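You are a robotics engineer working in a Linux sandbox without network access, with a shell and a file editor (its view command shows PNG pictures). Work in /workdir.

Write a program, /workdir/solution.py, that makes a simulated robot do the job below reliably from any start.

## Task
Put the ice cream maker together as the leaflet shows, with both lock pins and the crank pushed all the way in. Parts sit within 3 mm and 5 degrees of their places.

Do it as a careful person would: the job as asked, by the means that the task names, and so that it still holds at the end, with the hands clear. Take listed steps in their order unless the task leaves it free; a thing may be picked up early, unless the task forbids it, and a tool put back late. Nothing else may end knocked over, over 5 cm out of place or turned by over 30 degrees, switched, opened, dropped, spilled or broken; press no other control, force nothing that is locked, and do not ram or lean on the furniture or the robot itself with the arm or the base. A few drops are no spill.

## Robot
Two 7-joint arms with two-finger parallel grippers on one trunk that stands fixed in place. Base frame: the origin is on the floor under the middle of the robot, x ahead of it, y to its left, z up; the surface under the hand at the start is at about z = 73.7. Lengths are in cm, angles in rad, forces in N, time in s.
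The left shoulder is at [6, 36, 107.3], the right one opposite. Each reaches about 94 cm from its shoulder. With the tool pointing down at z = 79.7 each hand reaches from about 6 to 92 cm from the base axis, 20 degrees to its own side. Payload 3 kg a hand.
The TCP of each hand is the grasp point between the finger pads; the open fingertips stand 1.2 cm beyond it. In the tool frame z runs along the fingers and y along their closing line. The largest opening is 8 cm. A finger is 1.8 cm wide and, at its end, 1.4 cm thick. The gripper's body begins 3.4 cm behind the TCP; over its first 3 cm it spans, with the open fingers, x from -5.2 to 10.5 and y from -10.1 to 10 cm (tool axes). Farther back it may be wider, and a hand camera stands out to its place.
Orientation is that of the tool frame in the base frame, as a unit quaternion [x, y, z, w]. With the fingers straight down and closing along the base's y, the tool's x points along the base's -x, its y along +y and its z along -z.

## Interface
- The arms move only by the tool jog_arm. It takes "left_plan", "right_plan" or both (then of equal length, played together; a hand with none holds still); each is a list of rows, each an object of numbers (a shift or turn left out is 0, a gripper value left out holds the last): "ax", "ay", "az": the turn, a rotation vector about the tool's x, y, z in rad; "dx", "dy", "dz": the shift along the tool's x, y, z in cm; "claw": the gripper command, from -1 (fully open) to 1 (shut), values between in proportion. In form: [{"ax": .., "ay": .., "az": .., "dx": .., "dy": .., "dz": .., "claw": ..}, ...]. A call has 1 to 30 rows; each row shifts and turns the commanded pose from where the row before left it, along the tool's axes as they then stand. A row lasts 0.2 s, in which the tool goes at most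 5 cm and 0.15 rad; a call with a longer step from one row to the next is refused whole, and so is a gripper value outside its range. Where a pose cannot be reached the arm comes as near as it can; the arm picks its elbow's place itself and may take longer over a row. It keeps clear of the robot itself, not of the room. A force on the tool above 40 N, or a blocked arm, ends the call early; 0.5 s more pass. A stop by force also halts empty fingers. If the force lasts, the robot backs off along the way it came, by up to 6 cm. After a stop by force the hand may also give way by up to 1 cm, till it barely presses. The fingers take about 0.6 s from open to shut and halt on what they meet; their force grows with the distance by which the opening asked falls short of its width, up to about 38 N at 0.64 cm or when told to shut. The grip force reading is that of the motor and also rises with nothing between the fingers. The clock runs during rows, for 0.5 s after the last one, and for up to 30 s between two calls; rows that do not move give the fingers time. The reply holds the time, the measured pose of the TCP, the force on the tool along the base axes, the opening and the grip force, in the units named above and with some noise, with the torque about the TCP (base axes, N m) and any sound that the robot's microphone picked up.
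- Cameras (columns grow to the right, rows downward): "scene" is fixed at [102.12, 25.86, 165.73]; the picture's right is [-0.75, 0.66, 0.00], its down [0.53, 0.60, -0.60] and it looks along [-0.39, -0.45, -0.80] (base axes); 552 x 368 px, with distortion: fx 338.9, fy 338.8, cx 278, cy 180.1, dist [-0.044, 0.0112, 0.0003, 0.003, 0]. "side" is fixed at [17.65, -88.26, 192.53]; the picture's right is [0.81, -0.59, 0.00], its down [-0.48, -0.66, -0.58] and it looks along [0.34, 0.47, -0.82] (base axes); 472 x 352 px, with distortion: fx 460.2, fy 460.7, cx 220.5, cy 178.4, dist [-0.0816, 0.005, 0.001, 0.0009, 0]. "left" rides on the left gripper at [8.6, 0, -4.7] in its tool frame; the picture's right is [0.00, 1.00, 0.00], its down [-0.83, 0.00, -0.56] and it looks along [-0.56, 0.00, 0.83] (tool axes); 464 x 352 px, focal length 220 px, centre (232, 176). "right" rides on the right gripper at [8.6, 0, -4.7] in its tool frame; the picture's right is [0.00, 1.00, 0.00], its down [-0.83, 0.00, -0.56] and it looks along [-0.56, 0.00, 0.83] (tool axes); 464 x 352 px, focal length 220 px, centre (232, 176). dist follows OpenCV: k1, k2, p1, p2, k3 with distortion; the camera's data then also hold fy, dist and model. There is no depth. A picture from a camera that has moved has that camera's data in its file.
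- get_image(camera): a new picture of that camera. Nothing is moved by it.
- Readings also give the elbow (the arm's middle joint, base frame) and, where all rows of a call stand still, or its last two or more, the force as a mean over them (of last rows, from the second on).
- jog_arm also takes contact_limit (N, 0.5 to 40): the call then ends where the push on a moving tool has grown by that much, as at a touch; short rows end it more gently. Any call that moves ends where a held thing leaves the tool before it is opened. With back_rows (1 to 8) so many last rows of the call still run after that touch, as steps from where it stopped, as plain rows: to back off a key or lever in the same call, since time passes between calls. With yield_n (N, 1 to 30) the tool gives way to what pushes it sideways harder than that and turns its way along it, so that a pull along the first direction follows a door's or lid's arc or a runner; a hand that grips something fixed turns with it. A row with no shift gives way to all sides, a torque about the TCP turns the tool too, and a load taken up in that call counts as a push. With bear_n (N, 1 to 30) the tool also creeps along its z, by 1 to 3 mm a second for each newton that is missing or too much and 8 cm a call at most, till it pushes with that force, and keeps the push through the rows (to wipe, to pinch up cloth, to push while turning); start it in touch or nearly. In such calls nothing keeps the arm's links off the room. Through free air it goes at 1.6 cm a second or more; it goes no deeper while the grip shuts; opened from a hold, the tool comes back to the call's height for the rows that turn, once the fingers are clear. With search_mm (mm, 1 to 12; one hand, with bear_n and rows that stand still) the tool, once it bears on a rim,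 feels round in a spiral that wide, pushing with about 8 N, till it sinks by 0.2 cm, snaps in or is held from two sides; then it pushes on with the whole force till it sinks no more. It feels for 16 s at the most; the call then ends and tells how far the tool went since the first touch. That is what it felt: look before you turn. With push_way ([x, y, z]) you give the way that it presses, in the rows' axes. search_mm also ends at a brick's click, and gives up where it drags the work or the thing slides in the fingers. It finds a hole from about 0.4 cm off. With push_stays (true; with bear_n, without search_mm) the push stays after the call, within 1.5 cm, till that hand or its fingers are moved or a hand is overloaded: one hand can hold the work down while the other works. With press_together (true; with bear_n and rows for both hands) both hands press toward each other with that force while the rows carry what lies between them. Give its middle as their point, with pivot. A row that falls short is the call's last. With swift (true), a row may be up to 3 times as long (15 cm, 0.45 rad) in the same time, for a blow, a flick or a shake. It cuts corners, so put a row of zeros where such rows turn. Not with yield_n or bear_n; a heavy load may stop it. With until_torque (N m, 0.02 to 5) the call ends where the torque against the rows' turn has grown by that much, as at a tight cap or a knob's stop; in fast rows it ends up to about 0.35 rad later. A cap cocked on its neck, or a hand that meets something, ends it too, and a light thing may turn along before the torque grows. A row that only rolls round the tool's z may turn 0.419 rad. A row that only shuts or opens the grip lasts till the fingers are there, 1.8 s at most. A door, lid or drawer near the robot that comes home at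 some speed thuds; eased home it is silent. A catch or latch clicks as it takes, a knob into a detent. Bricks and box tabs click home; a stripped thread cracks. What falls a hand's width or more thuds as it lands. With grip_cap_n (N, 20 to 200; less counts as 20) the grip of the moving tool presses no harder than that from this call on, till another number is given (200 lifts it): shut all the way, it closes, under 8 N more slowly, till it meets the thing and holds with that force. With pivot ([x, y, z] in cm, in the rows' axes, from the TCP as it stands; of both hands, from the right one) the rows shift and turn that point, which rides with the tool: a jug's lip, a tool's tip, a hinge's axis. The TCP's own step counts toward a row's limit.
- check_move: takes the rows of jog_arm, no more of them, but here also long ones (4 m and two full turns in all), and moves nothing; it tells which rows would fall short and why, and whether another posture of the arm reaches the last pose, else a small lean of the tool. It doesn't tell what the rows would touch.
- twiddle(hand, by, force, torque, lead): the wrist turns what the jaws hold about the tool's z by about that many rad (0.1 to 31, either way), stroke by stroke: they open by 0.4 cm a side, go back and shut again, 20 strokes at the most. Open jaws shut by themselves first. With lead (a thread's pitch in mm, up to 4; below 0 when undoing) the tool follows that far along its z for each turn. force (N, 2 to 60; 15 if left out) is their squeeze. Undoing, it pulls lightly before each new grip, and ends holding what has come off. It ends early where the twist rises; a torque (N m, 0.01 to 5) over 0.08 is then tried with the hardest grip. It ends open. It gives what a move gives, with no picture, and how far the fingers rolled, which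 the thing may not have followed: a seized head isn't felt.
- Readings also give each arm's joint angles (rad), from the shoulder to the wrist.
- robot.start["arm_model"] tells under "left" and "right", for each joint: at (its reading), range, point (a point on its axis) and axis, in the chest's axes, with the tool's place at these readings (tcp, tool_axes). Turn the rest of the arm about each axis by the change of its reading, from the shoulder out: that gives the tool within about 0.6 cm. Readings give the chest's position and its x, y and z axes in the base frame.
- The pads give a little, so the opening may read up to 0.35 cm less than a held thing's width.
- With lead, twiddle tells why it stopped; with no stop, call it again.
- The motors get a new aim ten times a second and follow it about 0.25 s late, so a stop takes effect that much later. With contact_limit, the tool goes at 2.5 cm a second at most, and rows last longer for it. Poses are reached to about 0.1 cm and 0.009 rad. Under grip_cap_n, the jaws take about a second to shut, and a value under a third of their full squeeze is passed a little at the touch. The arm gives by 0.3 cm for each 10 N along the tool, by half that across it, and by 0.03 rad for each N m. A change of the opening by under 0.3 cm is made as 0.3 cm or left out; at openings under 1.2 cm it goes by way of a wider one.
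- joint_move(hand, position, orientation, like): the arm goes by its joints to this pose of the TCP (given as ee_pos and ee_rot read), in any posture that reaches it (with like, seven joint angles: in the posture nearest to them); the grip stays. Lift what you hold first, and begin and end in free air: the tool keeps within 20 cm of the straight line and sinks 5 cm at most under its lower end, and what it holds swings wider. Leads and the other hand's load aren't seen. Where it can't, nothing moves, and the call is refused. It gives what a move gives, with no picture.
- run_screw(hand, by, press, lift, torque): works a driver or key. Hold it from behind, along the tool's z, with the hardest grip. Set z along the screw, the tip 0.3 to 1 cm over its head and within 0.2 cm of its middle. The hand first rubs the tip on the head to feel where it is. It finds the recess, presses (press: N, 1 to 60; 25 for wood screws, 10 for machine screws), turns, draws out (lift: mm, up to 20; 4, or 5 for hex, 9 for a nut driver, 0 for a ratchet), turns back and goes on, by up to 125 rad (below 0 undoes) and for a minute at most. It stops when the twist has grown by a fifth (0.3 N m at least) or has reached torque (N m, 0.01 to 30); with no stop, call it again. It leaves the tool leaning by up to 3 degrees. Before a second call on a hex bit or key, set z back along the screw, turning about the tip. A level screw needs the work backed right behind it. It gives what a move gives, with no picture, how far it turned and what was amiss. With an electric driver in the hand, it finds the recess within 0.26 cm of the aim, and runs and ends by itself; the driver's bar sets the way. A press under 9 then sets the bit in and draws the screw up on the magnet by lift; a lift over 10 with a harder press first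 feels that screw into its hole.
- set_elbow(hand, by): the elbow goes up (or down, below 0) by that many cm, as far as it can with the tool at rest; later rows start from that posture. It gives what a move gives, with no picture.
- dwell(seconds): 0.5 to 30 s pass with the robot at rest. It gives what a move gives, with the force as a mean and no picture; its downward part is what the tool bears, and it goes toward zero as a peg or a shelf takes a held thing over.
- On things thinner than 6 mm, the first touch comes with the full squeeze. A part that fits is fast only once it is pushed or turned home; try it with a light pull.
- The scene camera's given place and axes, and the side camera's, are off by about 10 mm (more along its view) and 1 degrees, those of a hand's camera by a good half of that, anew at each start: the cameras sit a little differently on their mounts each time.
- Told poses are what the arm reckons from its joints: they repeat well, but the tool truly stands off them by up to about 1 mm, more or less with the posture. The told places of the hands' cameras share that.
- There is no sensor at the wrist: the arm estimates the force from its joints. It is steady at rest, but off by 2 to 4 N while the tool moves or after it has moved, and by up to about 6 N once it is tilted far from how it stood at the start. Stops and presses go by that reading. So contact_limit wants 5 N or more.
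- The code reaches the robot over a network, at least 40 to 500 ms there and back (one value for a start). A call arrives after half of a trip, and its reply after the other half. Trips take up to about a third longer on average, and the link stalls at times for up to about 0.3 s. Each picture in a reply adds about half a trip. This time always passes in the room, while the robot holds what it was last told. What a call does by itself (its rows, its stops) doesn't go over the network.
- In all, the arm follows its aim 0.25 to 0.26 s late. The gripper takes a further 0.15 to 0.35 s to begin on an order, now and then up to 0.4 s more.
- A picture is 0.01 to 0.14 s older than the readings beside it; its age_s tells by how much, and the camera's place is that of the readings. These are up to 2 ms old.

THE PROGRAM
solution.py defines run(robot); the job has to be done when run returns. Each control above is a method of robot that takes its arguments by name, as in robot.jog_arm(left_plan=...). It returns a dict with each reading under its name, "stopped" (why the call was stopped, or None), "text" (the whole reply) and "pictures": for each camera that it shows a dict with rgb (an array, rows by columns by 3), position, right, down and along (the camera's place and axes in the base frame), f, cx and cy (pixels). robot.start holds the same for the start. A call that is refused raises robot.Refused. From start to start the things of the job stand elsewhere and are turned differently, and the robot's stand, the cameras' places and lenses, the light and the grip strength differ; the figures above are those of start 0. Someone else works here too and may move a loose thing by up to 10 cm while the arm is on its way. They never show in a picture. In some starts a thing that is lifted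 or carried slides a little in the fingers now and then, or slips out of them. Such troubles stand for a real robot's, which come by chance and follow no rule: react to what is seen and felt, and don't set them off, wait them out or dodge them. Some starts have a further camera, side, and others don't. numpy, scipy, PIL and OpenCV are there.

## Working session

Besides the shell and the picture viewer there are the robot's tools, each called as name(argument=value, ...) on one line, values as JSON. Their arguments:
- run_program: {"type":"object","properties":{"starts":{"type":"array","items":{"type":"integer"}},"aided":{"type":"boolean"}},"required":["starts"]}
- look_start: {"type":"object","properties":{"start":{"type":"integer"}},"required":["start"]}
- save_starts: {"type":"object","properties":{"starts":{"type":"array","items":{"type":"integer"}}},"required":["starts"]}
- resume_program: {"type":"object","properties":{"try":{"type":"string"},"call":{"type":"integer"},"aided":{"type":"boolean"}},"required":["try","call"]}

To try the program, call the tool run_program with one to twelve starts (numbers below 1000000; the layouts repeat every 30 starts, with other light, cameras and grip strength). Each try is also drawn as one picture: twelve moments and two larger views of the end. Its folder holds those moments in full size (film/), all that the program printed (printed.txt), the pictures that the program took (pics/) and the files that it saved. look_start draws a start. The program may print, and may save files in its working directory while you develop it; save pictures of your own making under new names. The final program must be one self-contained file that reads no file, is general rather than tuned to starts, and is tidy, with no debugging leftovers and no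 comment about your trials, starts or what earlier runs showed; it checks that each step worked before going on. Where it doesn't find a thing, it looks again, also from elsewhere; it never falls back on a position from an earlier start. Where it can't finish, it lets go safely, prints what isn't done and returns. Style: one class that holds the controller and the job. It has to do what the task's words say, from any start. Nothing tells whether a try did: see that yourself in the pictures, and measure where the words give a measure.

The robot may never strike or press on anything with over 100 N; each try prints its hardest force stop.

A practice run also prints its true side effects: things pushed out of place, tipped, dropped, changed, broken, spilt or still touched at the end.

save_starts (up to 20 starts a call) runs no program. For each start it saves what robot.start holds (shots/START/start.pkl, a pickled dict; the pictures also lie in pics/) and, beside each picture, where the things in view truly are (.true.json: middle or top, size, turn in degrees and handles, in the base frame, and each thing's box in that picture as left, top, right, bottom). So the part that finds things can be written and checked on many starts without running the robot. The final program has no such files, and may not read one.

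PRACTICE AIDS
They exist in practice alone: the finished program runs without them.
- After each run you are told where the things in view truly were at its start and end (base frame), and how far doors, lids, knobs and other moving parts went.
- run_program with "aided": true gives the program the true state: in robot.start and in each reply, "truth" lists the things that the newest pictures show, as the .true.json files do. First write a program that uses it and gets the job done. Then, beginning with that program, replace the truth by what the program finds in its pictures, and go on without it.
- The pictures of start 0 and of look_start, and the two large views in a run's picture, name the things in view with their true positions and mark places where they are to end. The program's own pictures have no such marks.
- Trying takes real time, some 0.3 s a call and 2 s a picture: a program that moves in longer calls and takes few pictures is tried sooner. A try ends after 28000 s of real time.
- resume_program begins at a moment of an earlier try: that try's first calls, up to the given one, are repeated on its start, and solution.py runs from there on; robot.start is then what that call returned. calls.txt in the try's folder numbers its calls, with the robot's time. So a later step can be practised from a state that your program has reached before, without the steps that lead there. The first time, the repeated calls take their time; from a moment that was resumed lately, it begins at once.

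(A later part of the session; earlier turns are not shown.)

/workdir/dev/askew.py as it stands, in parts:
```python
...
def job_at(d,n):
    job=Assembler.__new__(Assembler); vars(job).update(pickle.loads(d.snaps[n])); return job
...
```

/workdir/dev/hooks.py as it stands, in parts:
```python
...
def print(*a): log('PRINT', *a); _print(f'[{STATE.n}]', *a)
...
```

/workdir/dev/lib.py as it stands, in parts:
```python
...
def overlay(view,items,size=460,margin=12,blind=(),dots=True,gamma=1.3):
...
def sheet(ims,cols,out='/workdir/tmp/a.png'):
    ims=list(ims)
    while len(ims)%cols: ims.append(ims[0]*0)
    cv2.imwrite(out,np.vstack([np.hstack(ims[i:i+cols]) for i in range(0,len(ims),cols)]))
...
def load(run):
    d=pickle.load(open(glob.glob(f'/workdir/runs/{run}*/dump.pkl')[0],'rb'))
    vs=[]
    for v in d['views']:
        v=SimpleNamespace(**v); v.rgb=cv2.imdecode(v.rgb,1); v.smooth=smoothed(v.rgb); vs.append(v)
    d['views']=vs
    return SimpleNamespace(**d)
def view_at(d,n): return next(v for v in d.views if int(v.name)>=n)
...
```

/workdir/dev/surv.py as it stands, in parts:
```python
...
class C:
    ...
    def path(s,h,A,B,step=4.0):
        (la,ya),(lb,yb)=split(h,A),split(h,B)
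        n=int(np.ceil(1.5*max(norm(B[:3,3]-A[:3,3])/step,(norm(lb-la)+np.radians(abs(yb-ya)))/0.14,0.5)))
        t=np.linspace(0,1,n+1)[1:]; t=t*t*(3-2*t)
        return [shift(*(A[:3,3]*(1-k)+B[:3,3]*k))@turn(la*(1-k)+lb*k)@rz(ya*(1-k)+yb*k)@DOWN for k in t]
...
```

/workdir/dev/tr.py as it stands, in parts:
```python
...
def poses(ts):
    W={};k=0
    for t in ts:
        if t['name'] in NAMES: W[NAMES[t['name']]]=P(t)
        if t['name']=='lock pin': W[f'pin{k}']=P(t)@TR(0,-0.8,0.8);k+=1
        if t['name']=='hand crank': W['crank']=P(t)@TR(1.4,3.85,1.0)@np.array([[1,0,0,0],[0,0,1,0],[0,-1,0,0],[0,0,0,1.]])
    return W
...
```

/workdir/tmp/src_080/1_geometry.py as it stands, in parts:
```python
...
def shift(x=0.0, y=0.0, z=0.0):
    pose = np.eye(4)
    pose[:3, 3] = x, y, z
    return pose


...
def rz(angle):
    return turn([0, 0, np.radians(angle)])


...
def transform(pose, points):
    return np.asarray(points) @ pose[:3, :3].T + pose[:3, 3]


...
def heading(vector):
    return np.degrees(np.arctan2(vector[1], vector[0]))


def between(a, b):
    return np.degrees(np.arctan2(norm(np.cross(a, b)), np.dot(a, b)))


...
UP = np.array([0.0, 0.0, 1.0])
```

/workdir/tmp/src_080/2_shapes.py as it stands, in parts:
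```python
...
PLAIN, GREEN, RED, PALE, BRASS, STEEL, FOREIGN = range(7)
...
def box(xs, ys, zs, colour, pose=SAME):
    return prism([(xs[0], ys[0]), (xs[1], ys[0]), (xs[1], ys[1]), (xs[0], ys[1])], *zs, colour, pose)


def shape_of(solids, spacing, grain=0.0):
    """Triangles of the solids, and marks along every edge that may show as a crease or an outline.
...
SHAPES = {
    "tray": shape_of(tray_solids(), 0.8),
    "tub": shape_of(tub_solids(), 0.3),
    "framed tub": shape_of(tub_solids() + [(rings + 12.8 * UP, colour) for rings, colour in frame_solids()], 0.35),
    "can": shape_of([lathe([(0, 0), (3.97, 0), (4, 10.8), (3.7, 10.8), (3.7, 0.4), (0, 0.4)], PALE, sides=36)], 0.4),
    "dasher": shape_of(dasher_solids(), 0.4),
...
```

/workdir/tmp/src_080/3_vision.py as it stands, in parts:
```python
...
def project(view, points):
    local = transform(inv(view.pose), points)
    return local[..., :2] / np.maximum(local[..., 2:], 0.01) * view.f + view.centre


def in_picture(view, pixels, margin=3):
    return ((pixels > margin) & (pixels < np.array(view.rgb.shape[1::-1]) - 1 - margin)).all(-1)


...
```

```bash
cd /workdir; sed -n 244,263p src/5_job.py; ls runs/081_start1023 runs/081_start1023/pics | tail -60 | tr '\n' ' '; grep -c . runs/081_start1023/calls.txt; cat dev/lib.py dev/show.py dev/askew.py
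```

```text
        for i in np.argsort(costs + least)[:25]:
            totals[i] = costs[i] + min(60, (self.grip_costs(name, hand, places[i]) + onward).min())
        return totals

    def choose_grip(self, name):
        """The hand and the grip that serve best both where the part lies and at its seat, or None."""
        choices, pose = GRIPS[kind_of(name)], self.poses[name]
        costs = {hand: self.grip_costs(name, hand, pose) + self.seat_costs(name, hand) for hand in SIDE}
        for hand in sorted(SIDE, key=lambda hand: costs[hand].min()):
            self.park(OTHER[hand])
            best = self.cheapest(hand, [pose @ grip.pose for grip in choices], costs[hand])
            if best is not None:
                return hand, choices[best]
        return None

    def free_places(self):
        """Poses within reach in which the held part can lie on a tray or between the trays, clear of everything."""
        name, dice = self.held.name, np.random.default_rng(0)
        taken, racks = cKDTree(self.obstacles(name)), cKDTree(self.racks[:, :2])
        spots = dice.uniform(self.ground.min(0), self.ground.max(0), (2000, 2))
417_right.json 417_right.png 419_right.json 419_right.png 421_right.json 421_right.png 423_right.json 423_right.png 427_right.json 427_right.png 429_right.json 429_right.png 438_right.json 438_right.png 440_right.json 440_right.png 442_right.json 442_right.png 444_right.json 444_right.png 450_right.json 450_right.png 452_right.json 452_right.png 455_right.json 455_right.png 457_right.json 457_right.png 463_right.json 463_right.png 465_right.json 465_right.png 467_right.json 467_right.png 469_right.json 469_right.png 476_right.json 476_right.png 479_right.json 479_right.png 481_right.json 481_right.png 483_right.json 483_right.png 489_right.json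 489_right.png 491_right.json 491_right.png 493_right.json 493_right.png 495_right.json 495_right.png 501_right.json 501_right.png 504_right.json 504_right.png 506_right.json 506_right.png 508_right.json 508_right.png 467
import sys,glob,json,pickle,time,os
sys.path.insert(0,'/workdir/dev')
for _f in sorted(glob.glob('/workdir/src/[0-9]_*.py')): exec(compile(open(_f).read(),_f,'exec'))
import tr
np.set_printoptions(suppress=True,precision=2,linewidth=200)
def loadpic(f):
    c=json.load(open(f.replace('.png','.json'))); c['rgb']=cv2.imread(f)[:,:,::-1].copy(); return c
def runviews(run,h,skip0=False,n=99):
    fs=[f for f in sorted(glob.glob(f'/workdir/runs/{run}/pics/*{h}.png')) if not(skip0 and '/000_' in f)][:n]
    vs=[make_view(loadpic(f),8.0) for f in fs]
    cf=f'/workdir/tmp/cal2_{run}_{h}.pkl'
    if not os.path.exists(cf): pickle.dump(calibrate(vs),open(cf,'wb'))
    C,cloud=pickle.load(open(cf,'rb'))
    for v,f in zip(vs,fs): v.pose=v.told@C; v.name=os.path.basename(f)[:-4]
    return vs,cloud
def overlay(view,items,size=460,margin=12,blind=(),dots=True,gamma=1.3):
    P=[visible_marks(SHAPES[k],p,view.pose[:3,3],np.concatenate([view.blind,*blind]))[0] for k,p in items]
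    uv=[project(view,p) for p in P]; a=np.concatenate(uv); a=a[in_picture(view,a,0)]
    if not len(a): return np.zeros((size,size,3),'u1')
    c=(a.min(0)+a.max(0))/2; w=(a.max(0)-a.min(0)).max()+2*margin; s=size/w
    A=np.array([[s,0,size/2-s*c[0]],[0,s,size/2-s*c[1]]])
    im=cv2.warpAffine(np.ascontiguousarray(view.rgb[:,:,::-1]),A,(size,size),flags=cv2.INTER_CUBIC)
    im=(255*(im/255)**(1/gamma)).astype('u1')
    if dots:
        for u,col in zip(uv,[(255,255,0),(255,0,255),(0,255,255)]*9):
            for p in u@A[:,:2].T+A[:,2]:
                if abs(p).max()<5000: cv2.circle(im,tuple(np.round(p*16).astype(int)),12,col,-1,cv2.LINE_AA,4)
    cv2.putText(im,getattr(view,'name',''),(3,14),0,0.45,(0,255,255),1)
    return im
def sheet(ims,cols,out='/workdir/tmp/a.png'):
    ims=list(ims)
    while len(ims)%cols: ims.append(ims[0]*0)
    cv2.imwrite(out,np.vstack([np.hstack(ims[i:i+cols]) for i in range(0,len(ims),cols)]))
def kind(n): return n.rstrip('01')
def err(A,B):
    return np.r_[A[:3,3]-B[:3,3],np.degrees(rotvec(A@inv(B)))]
def closest(vs,k,p,n,maxd=45):
    m=transform(p,SHAPES[k].middle)
    ok=[v for v in vs if in_picture(v,project(v,transform(p,SHAPES[k].cloud))).mean()>0.9 and project(v,m)[1]<260 and norm(v.pose[:3,3]-m)<maxd]
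    ok=sorted(ok,key=lambda v:norm(v.pose[:3,3]-m)); out=[]
    for v in ok:
        if all(norm(v.pose[:3,3]-o.pose[:3,3])>3 for o in out): out.append(v)
    return out[:n]
def logtruth(run):
    return tr.poses(list({(t['name'],tuple(t['centre'])):t for l in pickle.load(open(f'/workdir/runs/{run}/log.pkl','rb')) for t in l['truth']}.values()))
def load(run):
    d=pickle.load(open(glob.glob(f'/workdir/runs/{run}*/dump.pkl')[0],'rb'))
    vs=[]
    for v in d['views']:
        v=SimpleNamespace(**v); v.rgb=cv2.imdecode(v.rgb,1); v.smooth=smoothed(v.rgb); vs.append(v)
    d['views']=vs
    return SimpleNamespace(**d)
def view_at(d,n): return next(v for v in d.views if int(v.name)>=n)
TN = {'ice cream tub': 'tub', 'cream can': 'can', 'dasher': 'dasher', 'can cover': 'cover', 'drive gear': 'gear', 'gear frame': 'frame', 'can tray': 'tray', 'gear tray': 'tray', 'lock pin': 'pin', 'hand crank': 'crank'}
def versus(kind,pose,views):
    c=transform(pose,SHAPES[kind].middle); ts=[t for v in views[::-1] for t in v.truth or [] if TN.get(t['name'])==kind]
    if not ts: return np.full(3,np.nan),None
    t=min(ts,key=lambda t:norm(c-t['centre'])); return c-t['centre'],t
def screens_of(f):
    if f['by']=='fit_from': return []
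    mine=min([n for n in f['world'] if kind_of(n)==f['kind']],key=lambda n:norm((f['world'][n]-f['pose'])[:3,3]),default=None)
    return [transform(p,SHAPES[kind_of(n)].triangles) for n,p in f['world'].items() if n!=mine and n!=f['held'] and kind_of(n)!='tray']
def best_fits(d,k):
    g={}
    for f in d.fits:
        if f['kind']==k: g.setdefault((f['n'],tuple(f['views']),tuple(f['spread'])),[]).append(f)
    return [(fs[0] if fs[0]['by']=='fit_from' else max(fs,key=lambda f:f['out'][1])) for fs in g.values()]
def replay(d,f,pose=None):
    vs=[d.views[i] for i in f['views']]
    p,s=fit(SHAPES[f['kind']],f['pose'] if pose is None else pose,vs,f['axes'],f['spread'],screens_of(f),f['reach'])
    return p,s,versus(f['kind'],p,vs)[0]
# show.py run:n[:kind] ...  overlay of the best fit at call n (last view)
from lib import *
ims=[];ds={}
for a in sys.argv[2:]:
    r,n,*k=a.split(':'); d=ds.get(r) or ds.setdefault(r,load(r))
    fs=[f for f in d.fits if f['n']==int(n) and (not k or f['kind']==k[0])]
    if k and k[0]=='raw':
        v=view_at(d,int(n)); im=cv2.copyMakeBorder(np.ascontiguousarray(v.rgb[:,2:462,::-1]),0,108,0,0,0); cv2.putText(im,v.name,(3,14),0,0.45,(0,255,255),1); ims.append(im); continue
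    f=max(fs,key=lambda f:f['out'][1]); v=d.views[f['views'][int(k[1]) if len(k)>1 else -1]]
    ims.append(overlay(v,[(f['kind'],f['out'][0])],blind=screens_of(f),margin=25))
sheet(ims,int(sys.argv[1]))
from lib import *
def job_at(d,n):
    job=Assembler.__new__(Assembler); vars(job).update(pickle.loads(d.snaps[n])); return job
if __name__=='__main__':
    d=load(sys.argv[1]); job=job_at(d,int(sys.argv[2])); name=sys.argv[3]
    views=[v for v in d.views if int(v.name)>int(sys.argv[2])][:10]
    shape=SHAPES[kind_of(name)]; c=job.poses['tub'][:3,3]; out=[]
    t=time.time()
    for vs in (views[:2],views):
      out=[]
      for rise,tilt in product(range(-1,5),range(0,61,15)):
        rest=shift(z=c[2]+transform(STEPS[name].seat,shape.middle)[2]+rise)@rx(tilt)@shift(*-shape.middle)
        for p in search(shape,rest,360,vs,c[:2]-7,c[:2]+7,1):
            q,s=fit(shape,p,vs,shift(*transform(p,shape.middle)),(0.5,0.5,0.5,6,6,6),job.screens(name),5)
            e,tr_=versus(name,q,vs); out.append((round(s,2),rise,tilt,e,round(between(q[:3,2],UP)),tr_['tilt'],versus(name,p,vs)[0]))
      print(time.time()-t)
      for o in sorted(out,key=lambda o:-o[0])[:6]: print(*o)
```

View /workdir/runs/081_start1023/film.png

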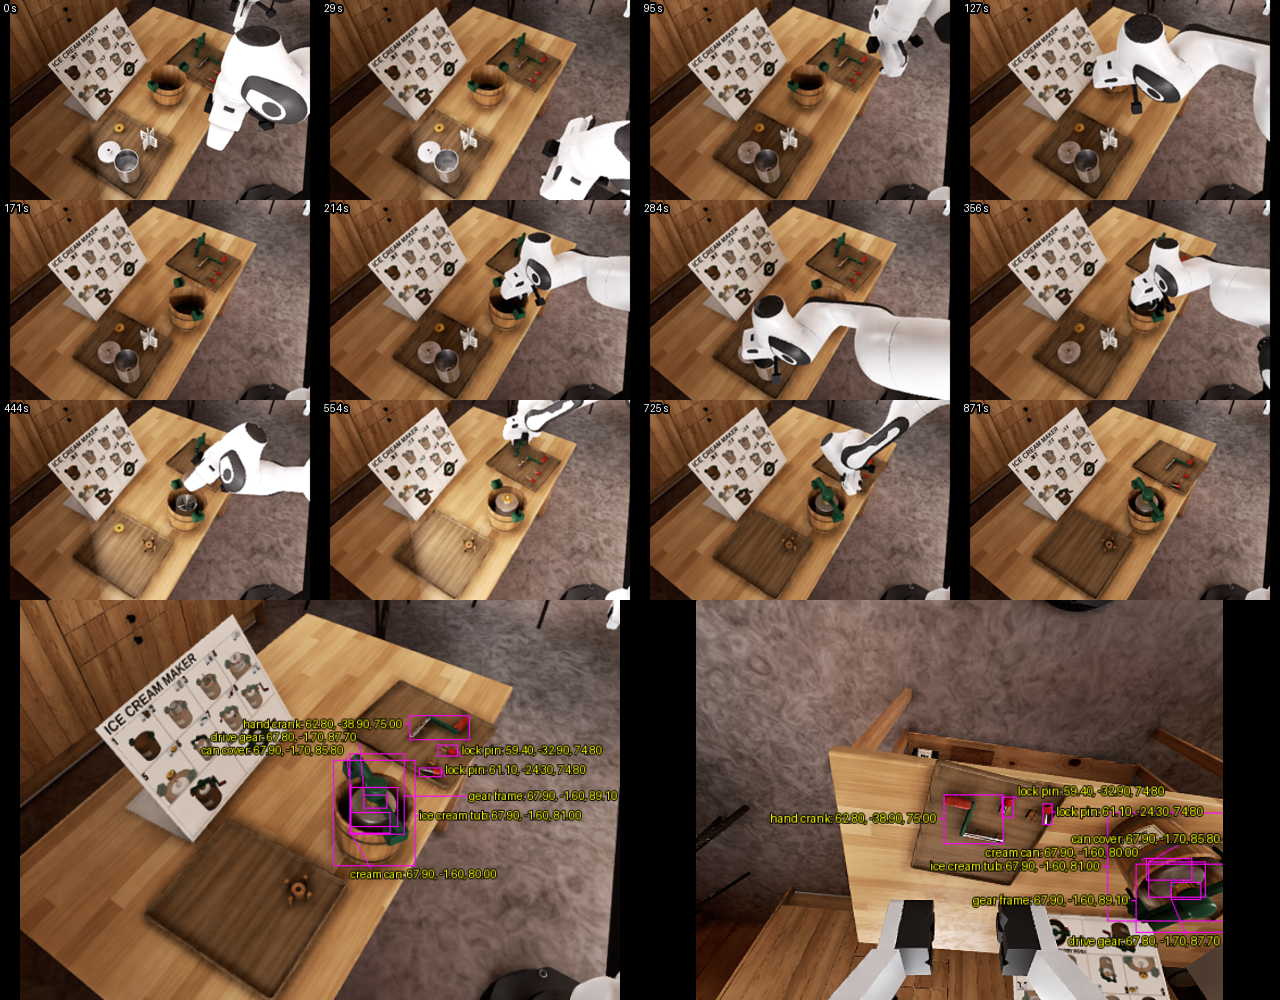

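```bash
cd /workdir; sed -n 270,400p runs/081_start1023/calls.txt | cut -c1-150 | awk 'NR%1==0' | head -140; cat src/2_shapes.py | sed -n 60,128p
```

```text
270 511.6 s jog_arm
271 512.3 s jog_arm
272 516.3 s jog_arm
273 517.2 s jog_arm
274 518.6 s jog_arm
275 524.3 s jog_arm
276 524.4 s get_image
277 527.4 s jog_arm
278 527.4 s get_image
279 532.6 s jog_arm
280 536.2 s jog_arm
281 536.2 s get_image
282 539.4 s jog_arm
283 539.4 s get_image
284 540.5 s check_move
285 541.7 s jog_arm
286 547.2 s jog_arm
287 547.2 s get_image
288 549.1 s jog_arm
289 549.2 s get_image
290 550.1 s jog_arm
291 550.9 s jog_arm
292 554.4 s jog_arm
293 556.1 s jog_arm
294 557.6 s jog_arm
295 559.8 s jog_arm
296 559.8 s get_image
297 560.5 s check_move
298 566.7 s jog_arm
299 566.8 s get_image
300 568.8 s jog_arm
301 568.9 s get_image
302 571.5 s jog_arm
303 571.5 s get_image
304 572.9 s jog_arm
305 573.7 s jog_arm
306 574.4 s jog_arm
307 578.5 s jog_arm
308 579.6 s jog_arm
309 581.0 s jog_arm
310 583.1 s jog_arm
311 583.2 s get_image
312 586.4 s jog_arm
313 586.4 s get_image
314 591.6 s jog_arm
315 591.6 s get_image
316 594.8 s jog_arm
317 594.9 s get_image
318 596.0 s check_move
319 597.2 s jog_arm
320 600.7 s jog_arm
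321 600.8 s get_image
322 602.6 s jog_arm
323 602.7 s get_image
324 603.5 s jog_arm
325 607.1 s jog_arm
326 608.2 s jog_arm
327 609.8 s jog_arm
328 611.4 s jog_arm
329 613.0 s dwell
330 613.7 s jog_arm
331 615.2 s jog_arm
332 618.4 s jog_arm
333 622.5 s jog_arm
334 622.6 s get_image
335 625.8 s jog_arm
336 625.8 s get_image
337 630.4 s jog_arm
338 630.5 s get_image
339 633.7 s jog_arm
340 633.7 s get_image
341 637.6 s jog_arm
342 637.7 s get_image
343 640.9 s jog_arm
344 640.9 s get_image
345 645.2 s jog_arm
346 645.4 s check_move
347 646.6 s jog_arm
348 650.1 s jog_arm
349 650.2 s get_image
350 652.0 s jog_arm
351 652.0 s get_image
352 653.0 s jog_arm
353 653.7 s jog_arm
354 657.3 s jog_arm
355 658.4 s jog_arm
356 663.0 s jog_arm
357 664.5 s jog_arm
358 666.1 s dwell
359 666.8 s jog_arm
360 670.6 s jog_arm
361 673.9 s jog_arm
362 678.0 s jog_arm
363 678.1 s get_image
364 681.3 s jog_arm
365 681.3 s get_image
366 685.9 s jog_arm
367 686.0 s get_image
368 689.1 s jog_arm
369 689.2 s get_image
370 693.4 s jog_arm
371 694.9 s dwell
372 695.6 s jog_arm
373 696.4 s jog_arm
374 700.5 s jog_arm
375 700.6 s get_image
376 703.8 s jog_arm
377 703.8 s get_image
378 708.5 s jog_arm
379 708.5 s get_image
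380 711.7 s jog_arm
381 711.7 s get_image
382 713.0 s check_move
383 714.2 s jog_arm
384 717.5 s jog_arm
385 717.6 s get_image
386 719.4 s jog_arm
387 719.5 s get_image
388 720.3 s jog_arm
389 723.2 s jog_arm
390 724.7 s dwell
391 725.5 s jog_arm
392 729.0 s jog_arm
393 732.0 s jog_arm
394 736.1 s jog_arm
395 736.2 s get_image
396 739.3 s jog_arm
397 739.4 s get_image
398 744.1 s jog_arm
399 744.2 s get_image
400 747.3 s jog_arm
    normals = marks[:, 6:12].reshape(-1, 2, 3)
    middle = (triangles.min((0, 1)) + triangles.max((0, 1))) / 2
    return SimpleNamespace(
        triangles=triangles, colours=np.array(colours), points=marks[:, :3], tangents=marks[:, 3:6],
        normals=normals, lengths=marks[:, 12], crease=normals.prod(1).sum(1) < 0.8, middle=middle,
        radius=norm(triangles - middle, axis=2).max(), grain=grain,
        cloud=marks[np.unique(np.round(marks[:, :3] / 0.6), axis=0, return_index=True)[1], :3])


def tray_solids():
    profile = [(0, 0), (1, 0), (1, 1.45), (0.96, 1.45), (0.96, TRAY_FLOOR), (0, TRAY_FLOOR)]
    return [solid([(13.25, 15), (-13.25, 15), (-13.25, -15), (13.25, -15)], profile, PLAIN)]


def tub_solids():
    """Origin under the middle, the label and the pin holes toward -y, the crank's side toward +x."""
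    solids = [lathe([(0, 0), (6.8, 0), (7.78, 12.5), (7.15, 12.9), (6.2, 1.2), (0, 1.2)], PLAIN, sides=36),
              lathe([(7.3, 9.5), (7.6, 9.5), (7.66, 10.3), (7.3, 10.3)], PLAIN, sides=36)]
    for end in (1, -1):
        solids.append(rod(0.48, 1.5, 1.74, GREEN, shift(8.1 * end, 0, 14.0) @ rx(90)))
        solids += [box(sorted(np.multiply(xs, end)), ys, zs, GREEN) for xs, ys, zs in (
            ((6.92, 9.3), (0.77, 2.03), (12.8, 15.16)), ((6.92, 9.3), (-1.73, -0.77), (12.8, 15.16)),
            ((9.4, 9.78), (-1.73, 2.03), (12.8, 15.16)), ((7.65, 9.78), (-1.73, 2.03), (12.55, 12.8)),
            ((7.72, 8.05), (-0.95, 0.95), (9.6, 12.5)))]
    return solids


def dasher_solids():
    """Origin at the foot; the slots of the paddles are drawn as plain patches."""
    solids = [rod(0.41, 0, 14.2, STEEL, bevels=(0.22, 0.22))]
    for side in map(rz, (0, 90, 180, 270)):
        solids.append(prism([(0, 2.3), (2.9, 2.3), (3.5, 2.9), (3.5, 9.2), (0, 9.2)], -0.15, 0.15, PALE, side @ rx(90)))
        solids += [box((1.1, 2.7), (-0.16, 0.16), (z - 0.52, z + 0.52), PLAIN, side) for z in (3.85, 5.75, 7.65)]
    return solids


def frame_solids():
    """Origin between the feet, the tube toward +x; the pin holes are drawn as plain patches."""
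    dome = [(0, 2.4), (1.97, 2.4), (1.97, 3.35), (2.08, 3.35), (2.08, 5.1), (1.9, 5.4), (1.3, 5.7), (0, 5.8)]
    return [box((-9.27, 9.27), (-0.7, 0.7), (2.43, 3.41), GREEN),
            *(box((6.9, 9.27), (-0.7, 0.7), (0, 2.43), GREEN, rz(end)) for end in (0, 180)),
            *(rod(0.33, -0.71, 0.71, PLAIN, shift(x, 0, 1.22) @ rx(90)) for x in (-8.12, 8.12)),
            lathe(dome, GREEN),
            lathe([(0.7, 0), (1, 0), (1, 8.23), (0.7, 8.23)], GREEN, shift(z=4.4) @ ry(90))]


def crank_solids():
    """Origin where the shaft, which points toward -x, meets the arm, which hangs toward -z."""
    section = [(0.12, -0.75), (0.52, -0.75), (0.64, -0.6), (0.64, 0.6), (0.52, 0.75), (0.12, 0.75), (0, 0.6), (0, -0.6)]
    return [rod(0.5, -8.95, 0.3, STEEL, ry(90), (0.2, 0)), prism(section, -8.22, 0.72, GREEN),
            rod(1.0, 0.75, 6.1, RED, shift(z=-7.5) @ ry(90), (0.28, 0.32))]


SHAPES = {
    "tray": shape_of(tray_solids(), 0.8),
    "tub": shape_of(tub_solids(), 0.3),
    "framed tub": shape_of(tub_solids() + [(rings + 12.8 * UP, colour) for rings, colour in frame_solids()], 0.35),
    "can": shape_of([lathe([(0, 0), (3.97, 0), (4, 10.8), (3.7, 10.8), (3.7, 0.4), (0, 0.4)], PALE, sides=36)], 0.4),
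    "dasher": shape_of(dasher_solids(), 0.4),
    "cover": shape_of([lathe([(0.47, 0), (4.44, 0), (4.44, 1.02), (4.28, 1.2), (1.2, 1.2), (1.2, 2.5), (0.47, 2.5)],
                             PALE, sides=36)], 0.3),
    "gear": shape_of([lathe([(0.47, 0), (1.9, 0), (1.9, 1.2), (0.6, 1.2), (0.47, 1.05)], BRASS, sides=36)], 0.25, 0.2),
    "frame": shape_of(frame_solids(), 0.35),
    "pin": shape_of([rod(0.8, -1.6, 0, RED, rx(-90), (0.19, 0)), rod(0.3, -0.3, 3.2, STEEL, rx(-90), (0, 0.22))], 0.15),
    "crank": shape_of(crank_solids(), 0.3),
}
PADS = shape_of([box((-0.87, 0.87), (4, 4.85), (-0.5, 1.06), PLAIN, rz(side)) for side in (0, 180)], 0.15)
FINGER = shape_of([box((-0.95, 0.95), (0, 1.5), (-0.65, 1.1), PLAIN),
                   prism([(0.8, -0.5), (1.8, -3.4), (3.3, -3.4), (1.7, -0.5)], -1.1, 1.1, PLAIN, ry(90) @ rz(90))], 1.0)
```

```bash
cd /workdir; cat > tmp/v.py <<'E'
import sys,cv2,numpy as np
run=sys.argv[1]; ims=[]
for n in sys.argv[3:]:
    import glob
    f=glob.glob(f'/workdir/runs/{run}/pics/{n}_*.png')[0]
    im=cv2.imread(f); cv2.putText(im,n,(3,14),0,0.5,(0,255,255),1); ims.append(im)
c=int(sys.argv[2])
while len(ims)%c: ims.append(ims[0]*0)
cv2.imwrite('/workdir/tmp/a.png',np.vstack([np.hstack(ims[i:i+c]) for i in range(0,len(ims),c)]))
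E
python3 tmp/v.py 081_start1023 3 323 342 351 369 387 399 421 423 429; sed -n 400,440p runs/081_start1023/calls.txt | tr '\n' ';'
```

```text
400 747.3 s jog_arm;401 747.4 s get_image;402 751.5 s jog_arm;403 753.1 s dwell;404 753.8 s jog_arm;405 754.6 s jog_arm;406 758.7 s jog_arm;407 758.8 s get_image;408 762.0 s jog_arm;409 762.0 s get_image;410 766.7 s jog_arm;411 766.7 s get_image;412 769.9 s jog_arm;413 769.9 s get_image;414 774.1 s jog_arm;415 775.6 s dwell;416 776.4 s jog_arm;417 777.1 s jog_arm;418 781.2 s jog_arm;419 781.3 s get_image;420 784.5 s jog_arm;421 784.5 s get_image;422 789.2 s jog_arm;423 789.2 s get_image;424 792.4 s jog_arm;425 792.4 s get_image;426 796.6 s jog_arm;427 798.3 s joint_move;428 799.9 s dwell;429 800.6 s jog_arm;430 801.4 s jog_arm;431 805.5 s jog_arm;432 805.6 s get_image;433 808.8 s jog_arm;434 808.8 s get_image;435 813.5 s jog_arm;436 813.6 s get_image;437 816.8 s jog_arm;438 816.8 s get_image;439 820.9 s jog_arm;440 822.5 s dwell;Traceback (most recent call last):
  File "/workdir/tmp/v.py", line 5, in <module>
    f=glob.glob(f'/workdir/runs/{run}/pics/{n}_*.png')[0]
      ~~~~~~~~~~~~~~~~~~~~~~~~~~~~~~~~~~~~~~~~~~~~~~~~^^^
IndexError: list index out of range
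```

View /workdir/tmp/a.png

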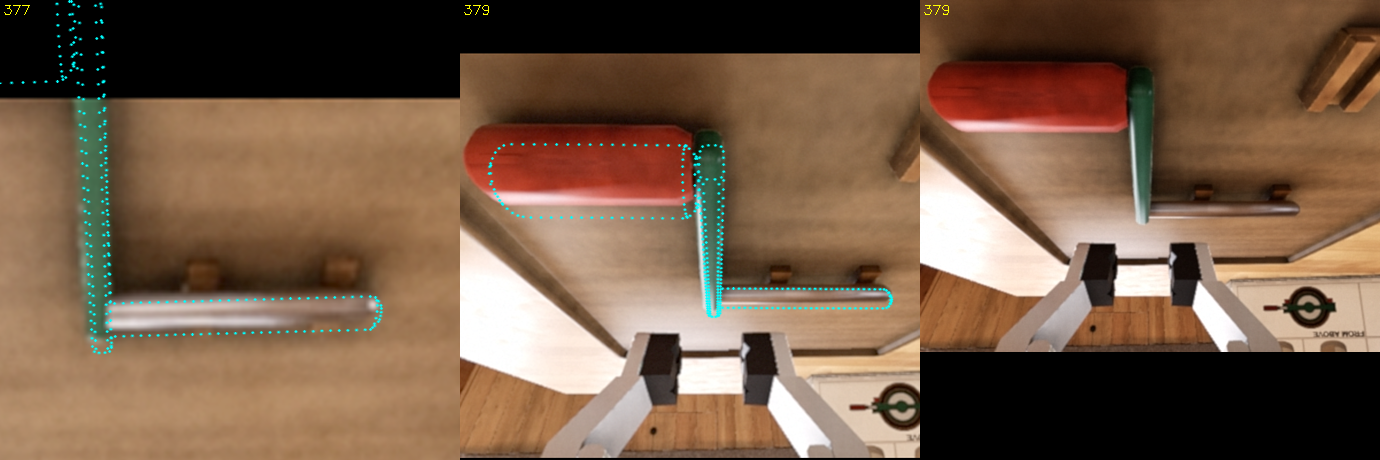

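```bash
cd /workdir; ls runs/081_start1023/pics/*.png | sed 's/.*\///' | tail -62 | tr '\n' ' '; grep get_image runs/081_start1023/calls.txt | tail -62 | cut -d' ' -f1 | tr '\n' ' '
```

```text
297_left.png 300_left.png 302_left.png 304_left.png 313_left.png 315_left.png 318_right.png 320_right.png 324_right.png 326_right.png 334_right.png 337_right.png 339_right.png 341_right.png 349_right.png 352_right.png 354_right.png 356_right.png 360_right.png 362_right.png 374_right.png 376_right.png 378_right.png 380_right.png 382_right.png 384_right.png 389_right.png 392_right.png 404_right.png 406_right.png 408_right.png 411_right.png 417_right.png 419_right.png 421_right.png 423_right.png 427_right.png 429_right.png 438_right.png 440_right.png 442_right.png 444_right.png 450_right.png 452_right.png 455_right.png 457_right.png 463_right.png 465_right.png 467_right.png 469_right.png 476_right.png 479_right.png 481_right.png 483_right.png 489_right.png 491_right.png 493_right.png 495_right.png 501_right.png 504_right.png 506_right.png 508_right.png 261 264 266 268 276 278 281 283 287 289 296 299 301 303 311 313 315 317 321 323 334 336 338 340 342 344 349 351 363 365 367 369 375 377 379 381 385 387 395 397 399 401 407 409 411 413 419 421 423 425 432 434 436 438 444 446 448 450 456 458 460 462 
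```

```bash
cd /workdir; python3 tmp/v.py 081_start1023 3 362 382 392 408 411 423 427 429 442
```

```text
(no output)
```

View /workdir/tmp/a.png

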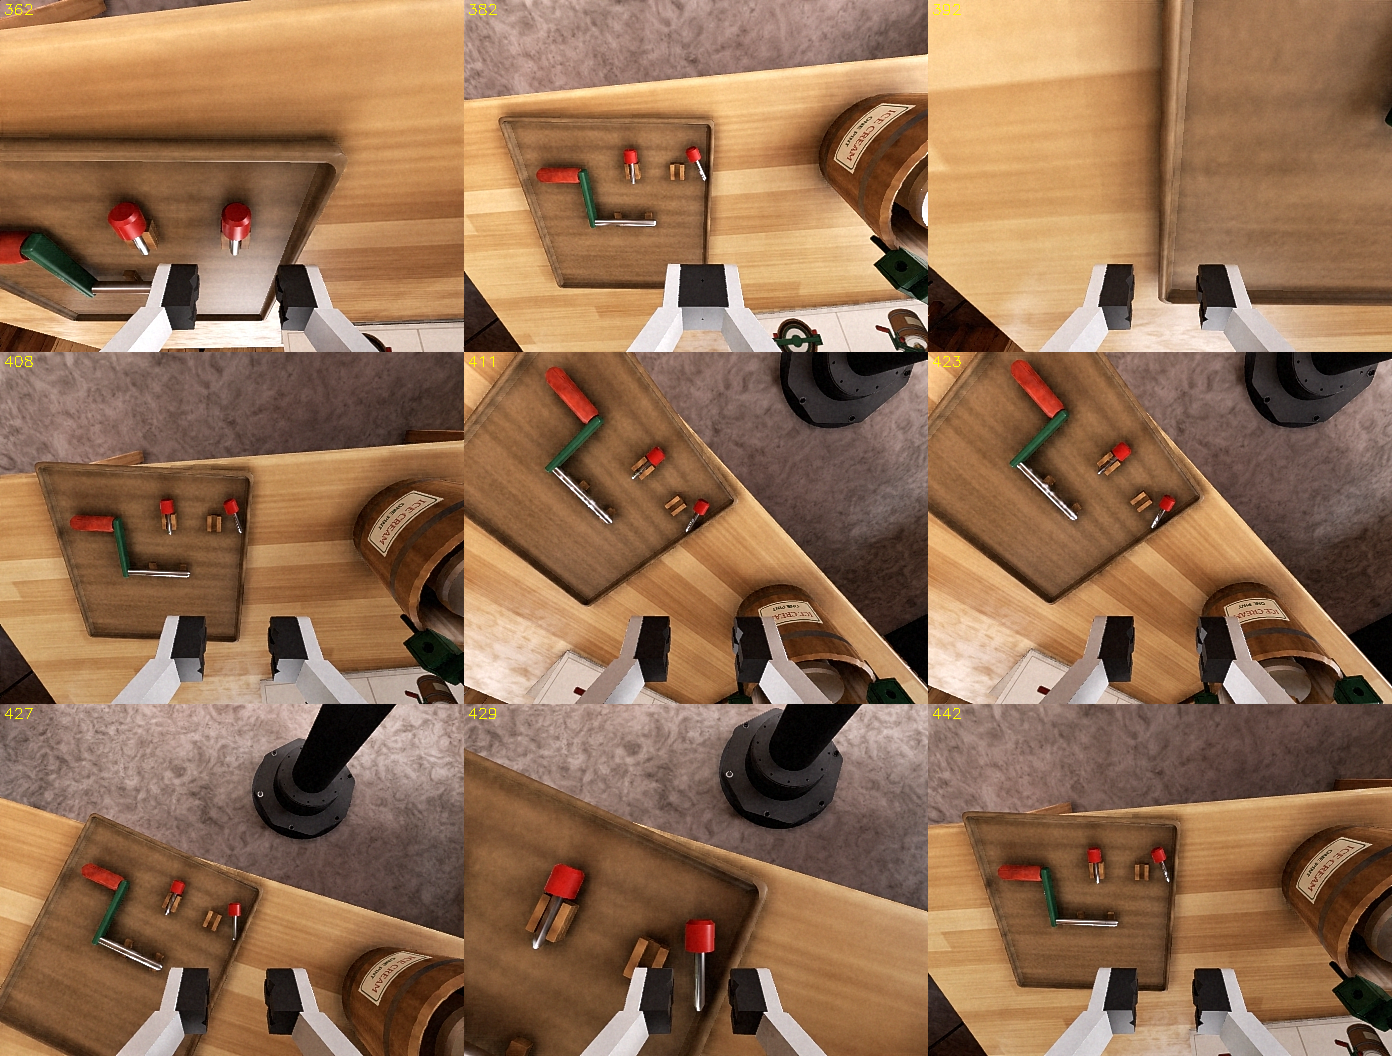

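```bash
cd /workdir; sh dev/lg.sh 082_start1021 369 470 150 | grep -v "^\[[0-9]*\]    \. [lr] \(.*park\|.*look_at\|recover\)" | head -90; sed -n 1,20p src/2_shapes.py | grep -n TRAY
```

```text
[369] refit ok framed tub n=1 v=2 share 0.44 moved 0.24 err [-0.01 -0.06 -0.04] yaw -0.2 tilt 0.0/0
[369] refit ok pin n=7 v=2 share 0.58 moved 0.60 err [ 0.05 -0.06 0.1 ] yaw -1.4 tilt 0.3/11
[369] INSPECT pin 2 True [-0.05 0.12 0.85] [0.05 0.05 0.12]
[369] ATTEMPT crank t=716.2
[370] . r locate>look_at>travel>move 17 t 721.6 [ 74.34 -17.32 97.61] F [-0. -0. -0.] w 2.45 0.1 j 0.3 
[372] . r locate>look_at>travel>move 12 t 724.8 [ 75.5 -21.95 97.51] F [0. 1. 0.] w 2.45 0.0 j 0.4 
[373] refit ok crank n=1 v=2 share 0.56 moved 0.15 err [0.02 0.08 0.05] yaw -0.5 tilt 89.5/0
[374] grip crank right [ 0.32 -0.59 -1.75] lean [ 7. -19. 0.] roll -39 strain 0.5
[375] . r pick>take_hold>set_fingers 1 t 727.7 [ 75.5 -21.94 97.51] F [0. 1. 0.] w 2.17 0.0 j 0.4 
[376] . r pick>take_hold>travel>move 10 t 730.4 [ 80.81 -20.14 97.45] F [ 1. -1. -1.] w 2.17 0.1 j 0.4 
[377] refit ok crank n=1 v=1 share 0.48 moved 0.29 err [0.25 0.17 0.06] yaw 0.6 tilt 89.5/0
[378] . r pick>take_hold>move 6 t 732.4 [ 81.39 -19.86 80.46] F [ 1. -1. -1.] w 2.17 0.0 j 0.3 
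[379] refit ok crank n=1 v=1 share 0.29 moved 0.23 err [0.45 0.29 0. ] yaw 0.2 tilt 89.7/0
[380] . r pick>take_hold>settle>move 1 t 733.5 [ 81.55 -19.76 80.46] F [ 1. -2. -1.] w 2.17 0.0 j 0.3 
[381] . r pick>take_hold>creep 15 t 736.5 [ 82.68 -19.23 77.41] F [ 2. -1. 0.] w 2.17 0.1 j 0.3 {'cl': 7} !! stopped in row 12 (right hand): the force
[381] PRINT crank: the fingers met something on the way to the crank
[383] . l work>recover>move 1 t 738.9 [ 38.03 42.05 112.48] F [-4. 1. 3.] w 0.0 20.4 j -0.2 
[384] . r work>recover>move 16 t 742.8 [ 82.64 -19.38 97.42] F [ 2. 1. -0.] w 2.17 0.0 j 0.3 
[385] . r recover>park>travel>move 19 t 747.2 [ 38.09 -42.03 112.51] F [-0. -1. -0.] w 2.17 0.0 j 0.2 
[386] . r locate>look_at>travel>move 20 t 751.8 [ 58.5 8.66 102.22] F [0. 0. 1.] w 2.17 0.2 j 0.7 
[388] . r locate>look_at>travel>move 12 t 755.0 [ 63. 2.91 102.09] F [-0. 0. 0.] w 2.17 0.1 j 0.9 
[389] refit ok framed tub n=1 v=2 share 0.46 moved 0.10 err [ 0.04 -0. -0.12] yaw -0.1 tilt 0.0/0
[389] ATTEMPT crank t=755.0
[390] . r locate>look_at>travel>move 16 t 759.7 [ 74.77 -17.16 97.48] F [ 0. -1. 0.] w 2.17 0.1 j 0.6 
[392] . r locate>look_at>travel>move 12 t 763.1 [ 75.75 -21.83 97.51] F [ 1. -1. 0.] w 2.17 0.1 j 0.7 
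[393] refit ok crank n=1 v=2 share 0.53 moved 0.32 err [-0. 0.08 0.04] yaw -0.3 tilt 88.8/0
[394] grip crank right [ 3.3 -0.45 -7.5 ] lean [ 1. -1. 0.] roll 55 strain 0.1
[395] . r pick>take_hold>set_fingers 1 t 765.9 [ 75.76 -21.86 97.54] F [ 2. -0. 0.] w 3.76 0.0 j 0.7 
[396] . r pick>take_hold>travel>move 16 t 769.7 [ 78.15 -24.35 97.55] F [1. 0. 0.] w 3.76 0.0 j 0.9 
[397] refit ok crank n=1 v=1 share 0.58 moved 0.08 err [0.05 0.04 0.05] yaw -0.5 tilt 88.8/0
[398] . r pick>take_hold>move 6 t 771.8 [ 78.14 -24.24 80.43] F [1. 1. 0.] w 3.76 0.1 j 0.8 
[399] refit ok crank n=1 v=1 share 0.52 moved 0.08 err [-0.01 -0.01 0.02] yaw -0.2 tilt 89.0/0
[400] . r pick>take_hold>settle>move 1 t 772.8 [ 78.16 -24.3 80.55] F [1. 0. 0.] w 3.76 0.1 j 0.8 
[401] . r pick>take_hold>settle 1 t 773.8 [ 78.13 -24.38 80.45] F [1. 0. 0.] w 3.76 0.0 j 0.8 
[402] . r pick>take_hold>creep 15 t 777.4 [ 78.19 -24.34 76.45] F [1. 1. 1.] w 3.76 0.0 j 0.7 {'cl': 7} 
[403] . r pick>take_hold>set_fingers 1 t 778.6 [ 78.19 -24.34 76.46] F [1. 1. 1.] w 1.88 41.6 j 0.7 
[404] . r pick>move 5 t 780.2 [ 78.19 -24.28 79.44] F [-1. 2. -1.] w 1.88 41.5 j 0.7 
[405] . r pick>move 8 t 782.6 [ 78.18 -24.29 97.58] F [-0. 0. -1.] w 1.88 42.0 j 0.9 
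[406] held crank n=37 v=1 share 0.42 moved 0.05 err [-0.04 -0.02 -0.05] yaw -0.0 tilt 89.4/0 inhand [-3.34 -7.54 0.46] short 22.54 askew 18
[406] SEAT
[406] SETDOWN
[408] . r set_down>travel>move 9 t 788.3 [ 78.21 -24.29 81.36] F [ 1. 0. -0.] w 1.88 42.2 j 0.8 
[409] held crank n=9 v=1 share 0.39 moved 0.03 err [-0. -0.07 -0.07] yaw 0.1 tilt 88.3/0 inhand [-3.36 -7.52 0.45] short 22.54 askew 18
[410] . r set_down>settle>move 1 t 789.4 [ 78.12 -24.43 81.49] F [ 1. -0. -1.] w 1.88 42.1 j 0.8 
[411] . r set_down>settle 1 t 790.3 [ 78.24 -24.33 81.44] F [ 2. -0. -1.] w 1.88 41.7 j 0.8 
[412] . r set_down>feel 27 t 795.6 [ 78.32 -24.37 76.52] F [ 1. -1. -1.] w 1.88 41.8 j 0.7 {'cl': 7} !! stopped in row 24 (right hand): the force on t
[412] release short 22.73
[413] . r set_down>release>set_fingers 1 t 796.7 [ 78.24 -24.25 76.52] F [ 1. -1. -0.] w 2.89 0.0 j 0.7 
[414] . r set_down>release>move 5 t 798.3 [ 78.24 -24.5 80.45] F [-0. -1. 0.] w 2.89 0.0 j 0.8 
[416] . l work>recover>move 1 t 800.7 [ 38.03 42.04 112.48] F [-3. 2. 1.] w 0.0 20.7 j -0.2 
[417] . r work>recover>move 13 t 803.9 [ 78.2 -24.47 97.62] F [ 2. -0. 0.] w 2.89 0.1 j 0.9 
[418] . r recover>park>travel>move 23 t 809.2 [ 37.99 -42.07 112.39] F [1. 1. 1.] w 2.89 0.1 j 0.6 
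[419] UNWIND right [-1.004, -0.949, 0.621, 2.574, 0.504, 1.436, -0.682] [-0.14, -0.745, -0.042, 2.602, -0.024, 1.285, -0.161] []
[420] . r locate>look_at>travel>move 20 t 816.0 [ 58.69 8.7 102. ] F [ 1. 0. -0.] w 2.89 0.2 j 0.5 
[422] . r locate>look_at>travel>move 12 t 819.2 [ 63.1 2.9 102.03] F [1. 1. 1.] w 2.89 0.2 j 0.6 
[423] refit ok framed tub n=1 v=2 share 0.47 moved 0.03 err [ 0.05 0.03 -0.13] yaw -0.2 tilt 0.0/0
[423] ATTEMPT crank t=819.2
[424] . r locate>look_at>travel>move 17 t 824.1 [ 74.36 -17.44 97.38] F [ 1. 1. -0.] w 2.89 0.2 j 0.3 
[426] . r locate>look_at>travel>move 12 t 827.2 [ 75.53 -22.06 97.52] F [-0. 0. -1.] w 2.89 0.0 j 0.4 
[427] refit ok crank n=1 v=2 share 0.55 moved 0.16 err [0.02 0.06 0.08] yaw 0.4 tilt 88.8/0
[428] grip crank right [ 3.3 -0.45 -7.5 ] lean [ 1. -1. 0.] roll 55 strain 0.1
[429] . r pick>take_hold>set_fingers 1 t 830.1 [ 75.51 -22.15 97.52] F [ 0. 1. -1.] w 3.78 0.0 j 0.4 
[430] . r pick>take_hold>travel>move 16 t 834.0 [ 78.15 -24.14 97.54] F [-0. -1. 1.] w 3.78 0.0 j 0.6 
[431] refit ok crank n=1 v=1 share 0.55 moved 0.07 err [ 0.07 -0. 0.09] yaw 0.6 tilt 88.8/0
[432] . r pick>take_hold>move 6 t 836.0 [ 78.15 -24.2 80.54] F [1. 1. 0.] w 3.78 0.0 j 0.5 
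[433] refit ok crank n=1 v=1 share 0.53 moved 0.09 err [ 0.04 -0.01 0.02] yaw 0.4 tilt 89.2/0
[434] . r pick>take_hold>settle>move 1 t 837.1 [ 78.16 -24.23 80.54] F [1. 0. 0.] w 3.78 0.1 j 0.5 
[435] . r pick>take_hold>creep 15 t 840.8 [ 78.15 -24.22 76.45] F [ 0. 1. -1.] w 3.78 0.0 j 0.5 {'cl': 7} 
[436] . r pick>take_hold>set_fingers 1 t 842.0 [ 78.15 -24.22 76.46] F [ 0. 0. -1.] w 1.88 41.9 j 0.5 
[437] . r pick>move 5 t 843.6 [ 78.17 -24.23 79.33] F [-0. 1. -3.] w 1.88 42.1 j 0.5 
[438] . r pick>move 8 t 845.8 [ 78.09 -24.21 97.65] F [ 2. 0. -1.] w 1.88 42.0 j 0.6 
[439] held crank n=30 v=1 share 0.45 moved 0.33 err [ 0.22 0.75 -0.12] yaw -3.2 tilt 92.7/4 inhand [-3.8 -7.89 1.32] short 22.21 askew 23
[439] SEAT
[439] SETDOWN
[441] . r set_down>travel>move 10 t 851.7 [ 78.41 -25.04 82.37] F [-0. 1. 0.] w 1.88 41.9 j 0.5 
[442] held crank n=9 v=1 share 0.45 moved 0.07 err [ 0.25 0.89 -0.18] yaw -3.9 tilt 88.8/8 inhand [-3.79 -7.91 1.38] short 22.61 askew 18
[443] . r set_down>settle>move 1 t 852.9 [ 78.3 -25.06 82.43] F [ 0. 1. -0.] w 1.88 41.4 j 0.5 
[444] . r set_down>feel 27 t 859.0 [ 78.41 -25.13 76.6 ] F [1. 1. 1.] w 1.88 42.4 j 0.4 {'cl': 7} !! stopped in row 27 (right hand): the force on the 
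[444] release short 22.71
[445] . r set_down>release>set_fingers 1 t 860.3 [ 78.42 -25.12 76.63] F [2. 1. 1.] w 2.87 0.1 j 0.4 
[446] . r set_down>release>move 5 t 861.9 [ 78.02 -24.93 80.55] F [ 1. 1. -1.] w 2.89 0.0 j 0.5 
[448] . l work>recover>move 1 t 864.3 [ 38.03 42.05 112.48] F [-3. 1. 3.] w 0.0 20.9 j -0.2 
[449] . r work>recover>move 13 t 867.6 [ 78.06 -24.92 97.44] F [ 0. 1. -0.] w 2.89 0.1 j 0.6 
[450] . r recover>park>travel>move 25 t 873.2 [ 37.98 -41.87 112.48] F [ 1. -0. -0.] w 2.89 0.0 j 0.4 
[451] . r locate>look_at>travel>move 20 t 878.0 [ 58.73 8.62 101.92] F [1. 1. 2.] w 2.89 0.0 j 1.0 
[453] . r locate>look_at>travel>move 12 t 881.2 [ 63.05 3.01 101.93] F [ 0. -1. 1.] w 2.89 0.1 j 1.1 
[454] refit ok framed tub n=1 v=2 share 0.48 moved 0.02 err [ 0.05 0.03 -0.14] yaw -0.1 tilt 0.0/0
[454] ATTEMPT crank t=881.2
[455] . r locate>look_at>travel>move 17 t 886.1 [ 74.53 -17.38 97.52] F [0. 1. 1.] w 2.89 0.1 j 0.8 
[457] . r locate>look_at>travel>move 12 t 889.3 [ 75.58 -22.05 97.49] F [1. 2. 1.] w 2.89 0.0 j 1.0 
6:TRAY_FLOOR = 0.6
```

```bash
cd /workdir/dev; cat > ../tmp/r.py <<'E'
import sys; sys.path.insert(0,'/workdir/dev')
from askew import *
d=load('082_start1021'); print(sorted(d.snaps))
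ns=sorted(d.snaps); job=job_at(d,ns[0])
for n in ('pin 1','pin 2','crank','dasher'): print(n, job.poses[n][:3,3]-[0,0,job.table], between(job.poses[n][:3,2],UP))
SHAPES['prest']=shape_of([box((-0.75,0.75),(0.6,2.2),(-1.1,0.0),PLAIN)],0.1)
SHAPES['crest']=shape_of([box((x-0.4,x+0.4),(-1.0,0.0),(-1,1),PLAIN) for x in (-3.3,-7.5)],0.1)
ims=[]
for n in (371,379,399,433,457):
    v=view_at(d,n)
    for p in ('pin 1','pin 2'):
        P=job.poses[p]; P=shift(*P[:3,3])@rz(heading(P[:,1])-90)
        if in_picture(v,project(v,P[:3,3])): ims.append(overlay(v,[('prest',P)],size=300,margin=14))
for v in d.views[-14:]:
    P=job.poses['crank']
    if in_picture(v,project(v,transform(P,[-5,0,0]))): ims.append(overlay(v,[('crest',P)],size=300,margin=14))
print(P.round(2))
sheet(ims[:12],4)
E
python3 ../tmp/r.py
```

```text
[32, 66, 83, 99, 116, 134, 153, 169, 185, 202, 221, 237, 254, 270, 303, 337, 369, 389, 406, 423, 439, 454, 472, 490, 506]
pin 1 [ 71.05 -10.09   1.43] 0.7099585576401694
pin 2 [ 72.99 -15.83   1.42] 0.532806254974911
crank [ 84.08 -18.55   1.6 ] 90.008145166631
dasher [64.14 34.66  0.71] 0.16695062560076368
[[  0.32  -0.01   0.95  84.08]
 [ -0.95   0.02   0.32 -18.55]
 [ -0.02  -1.    -0.    76.1 ]
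 [  0.     0.     0.     1.  ]]
```

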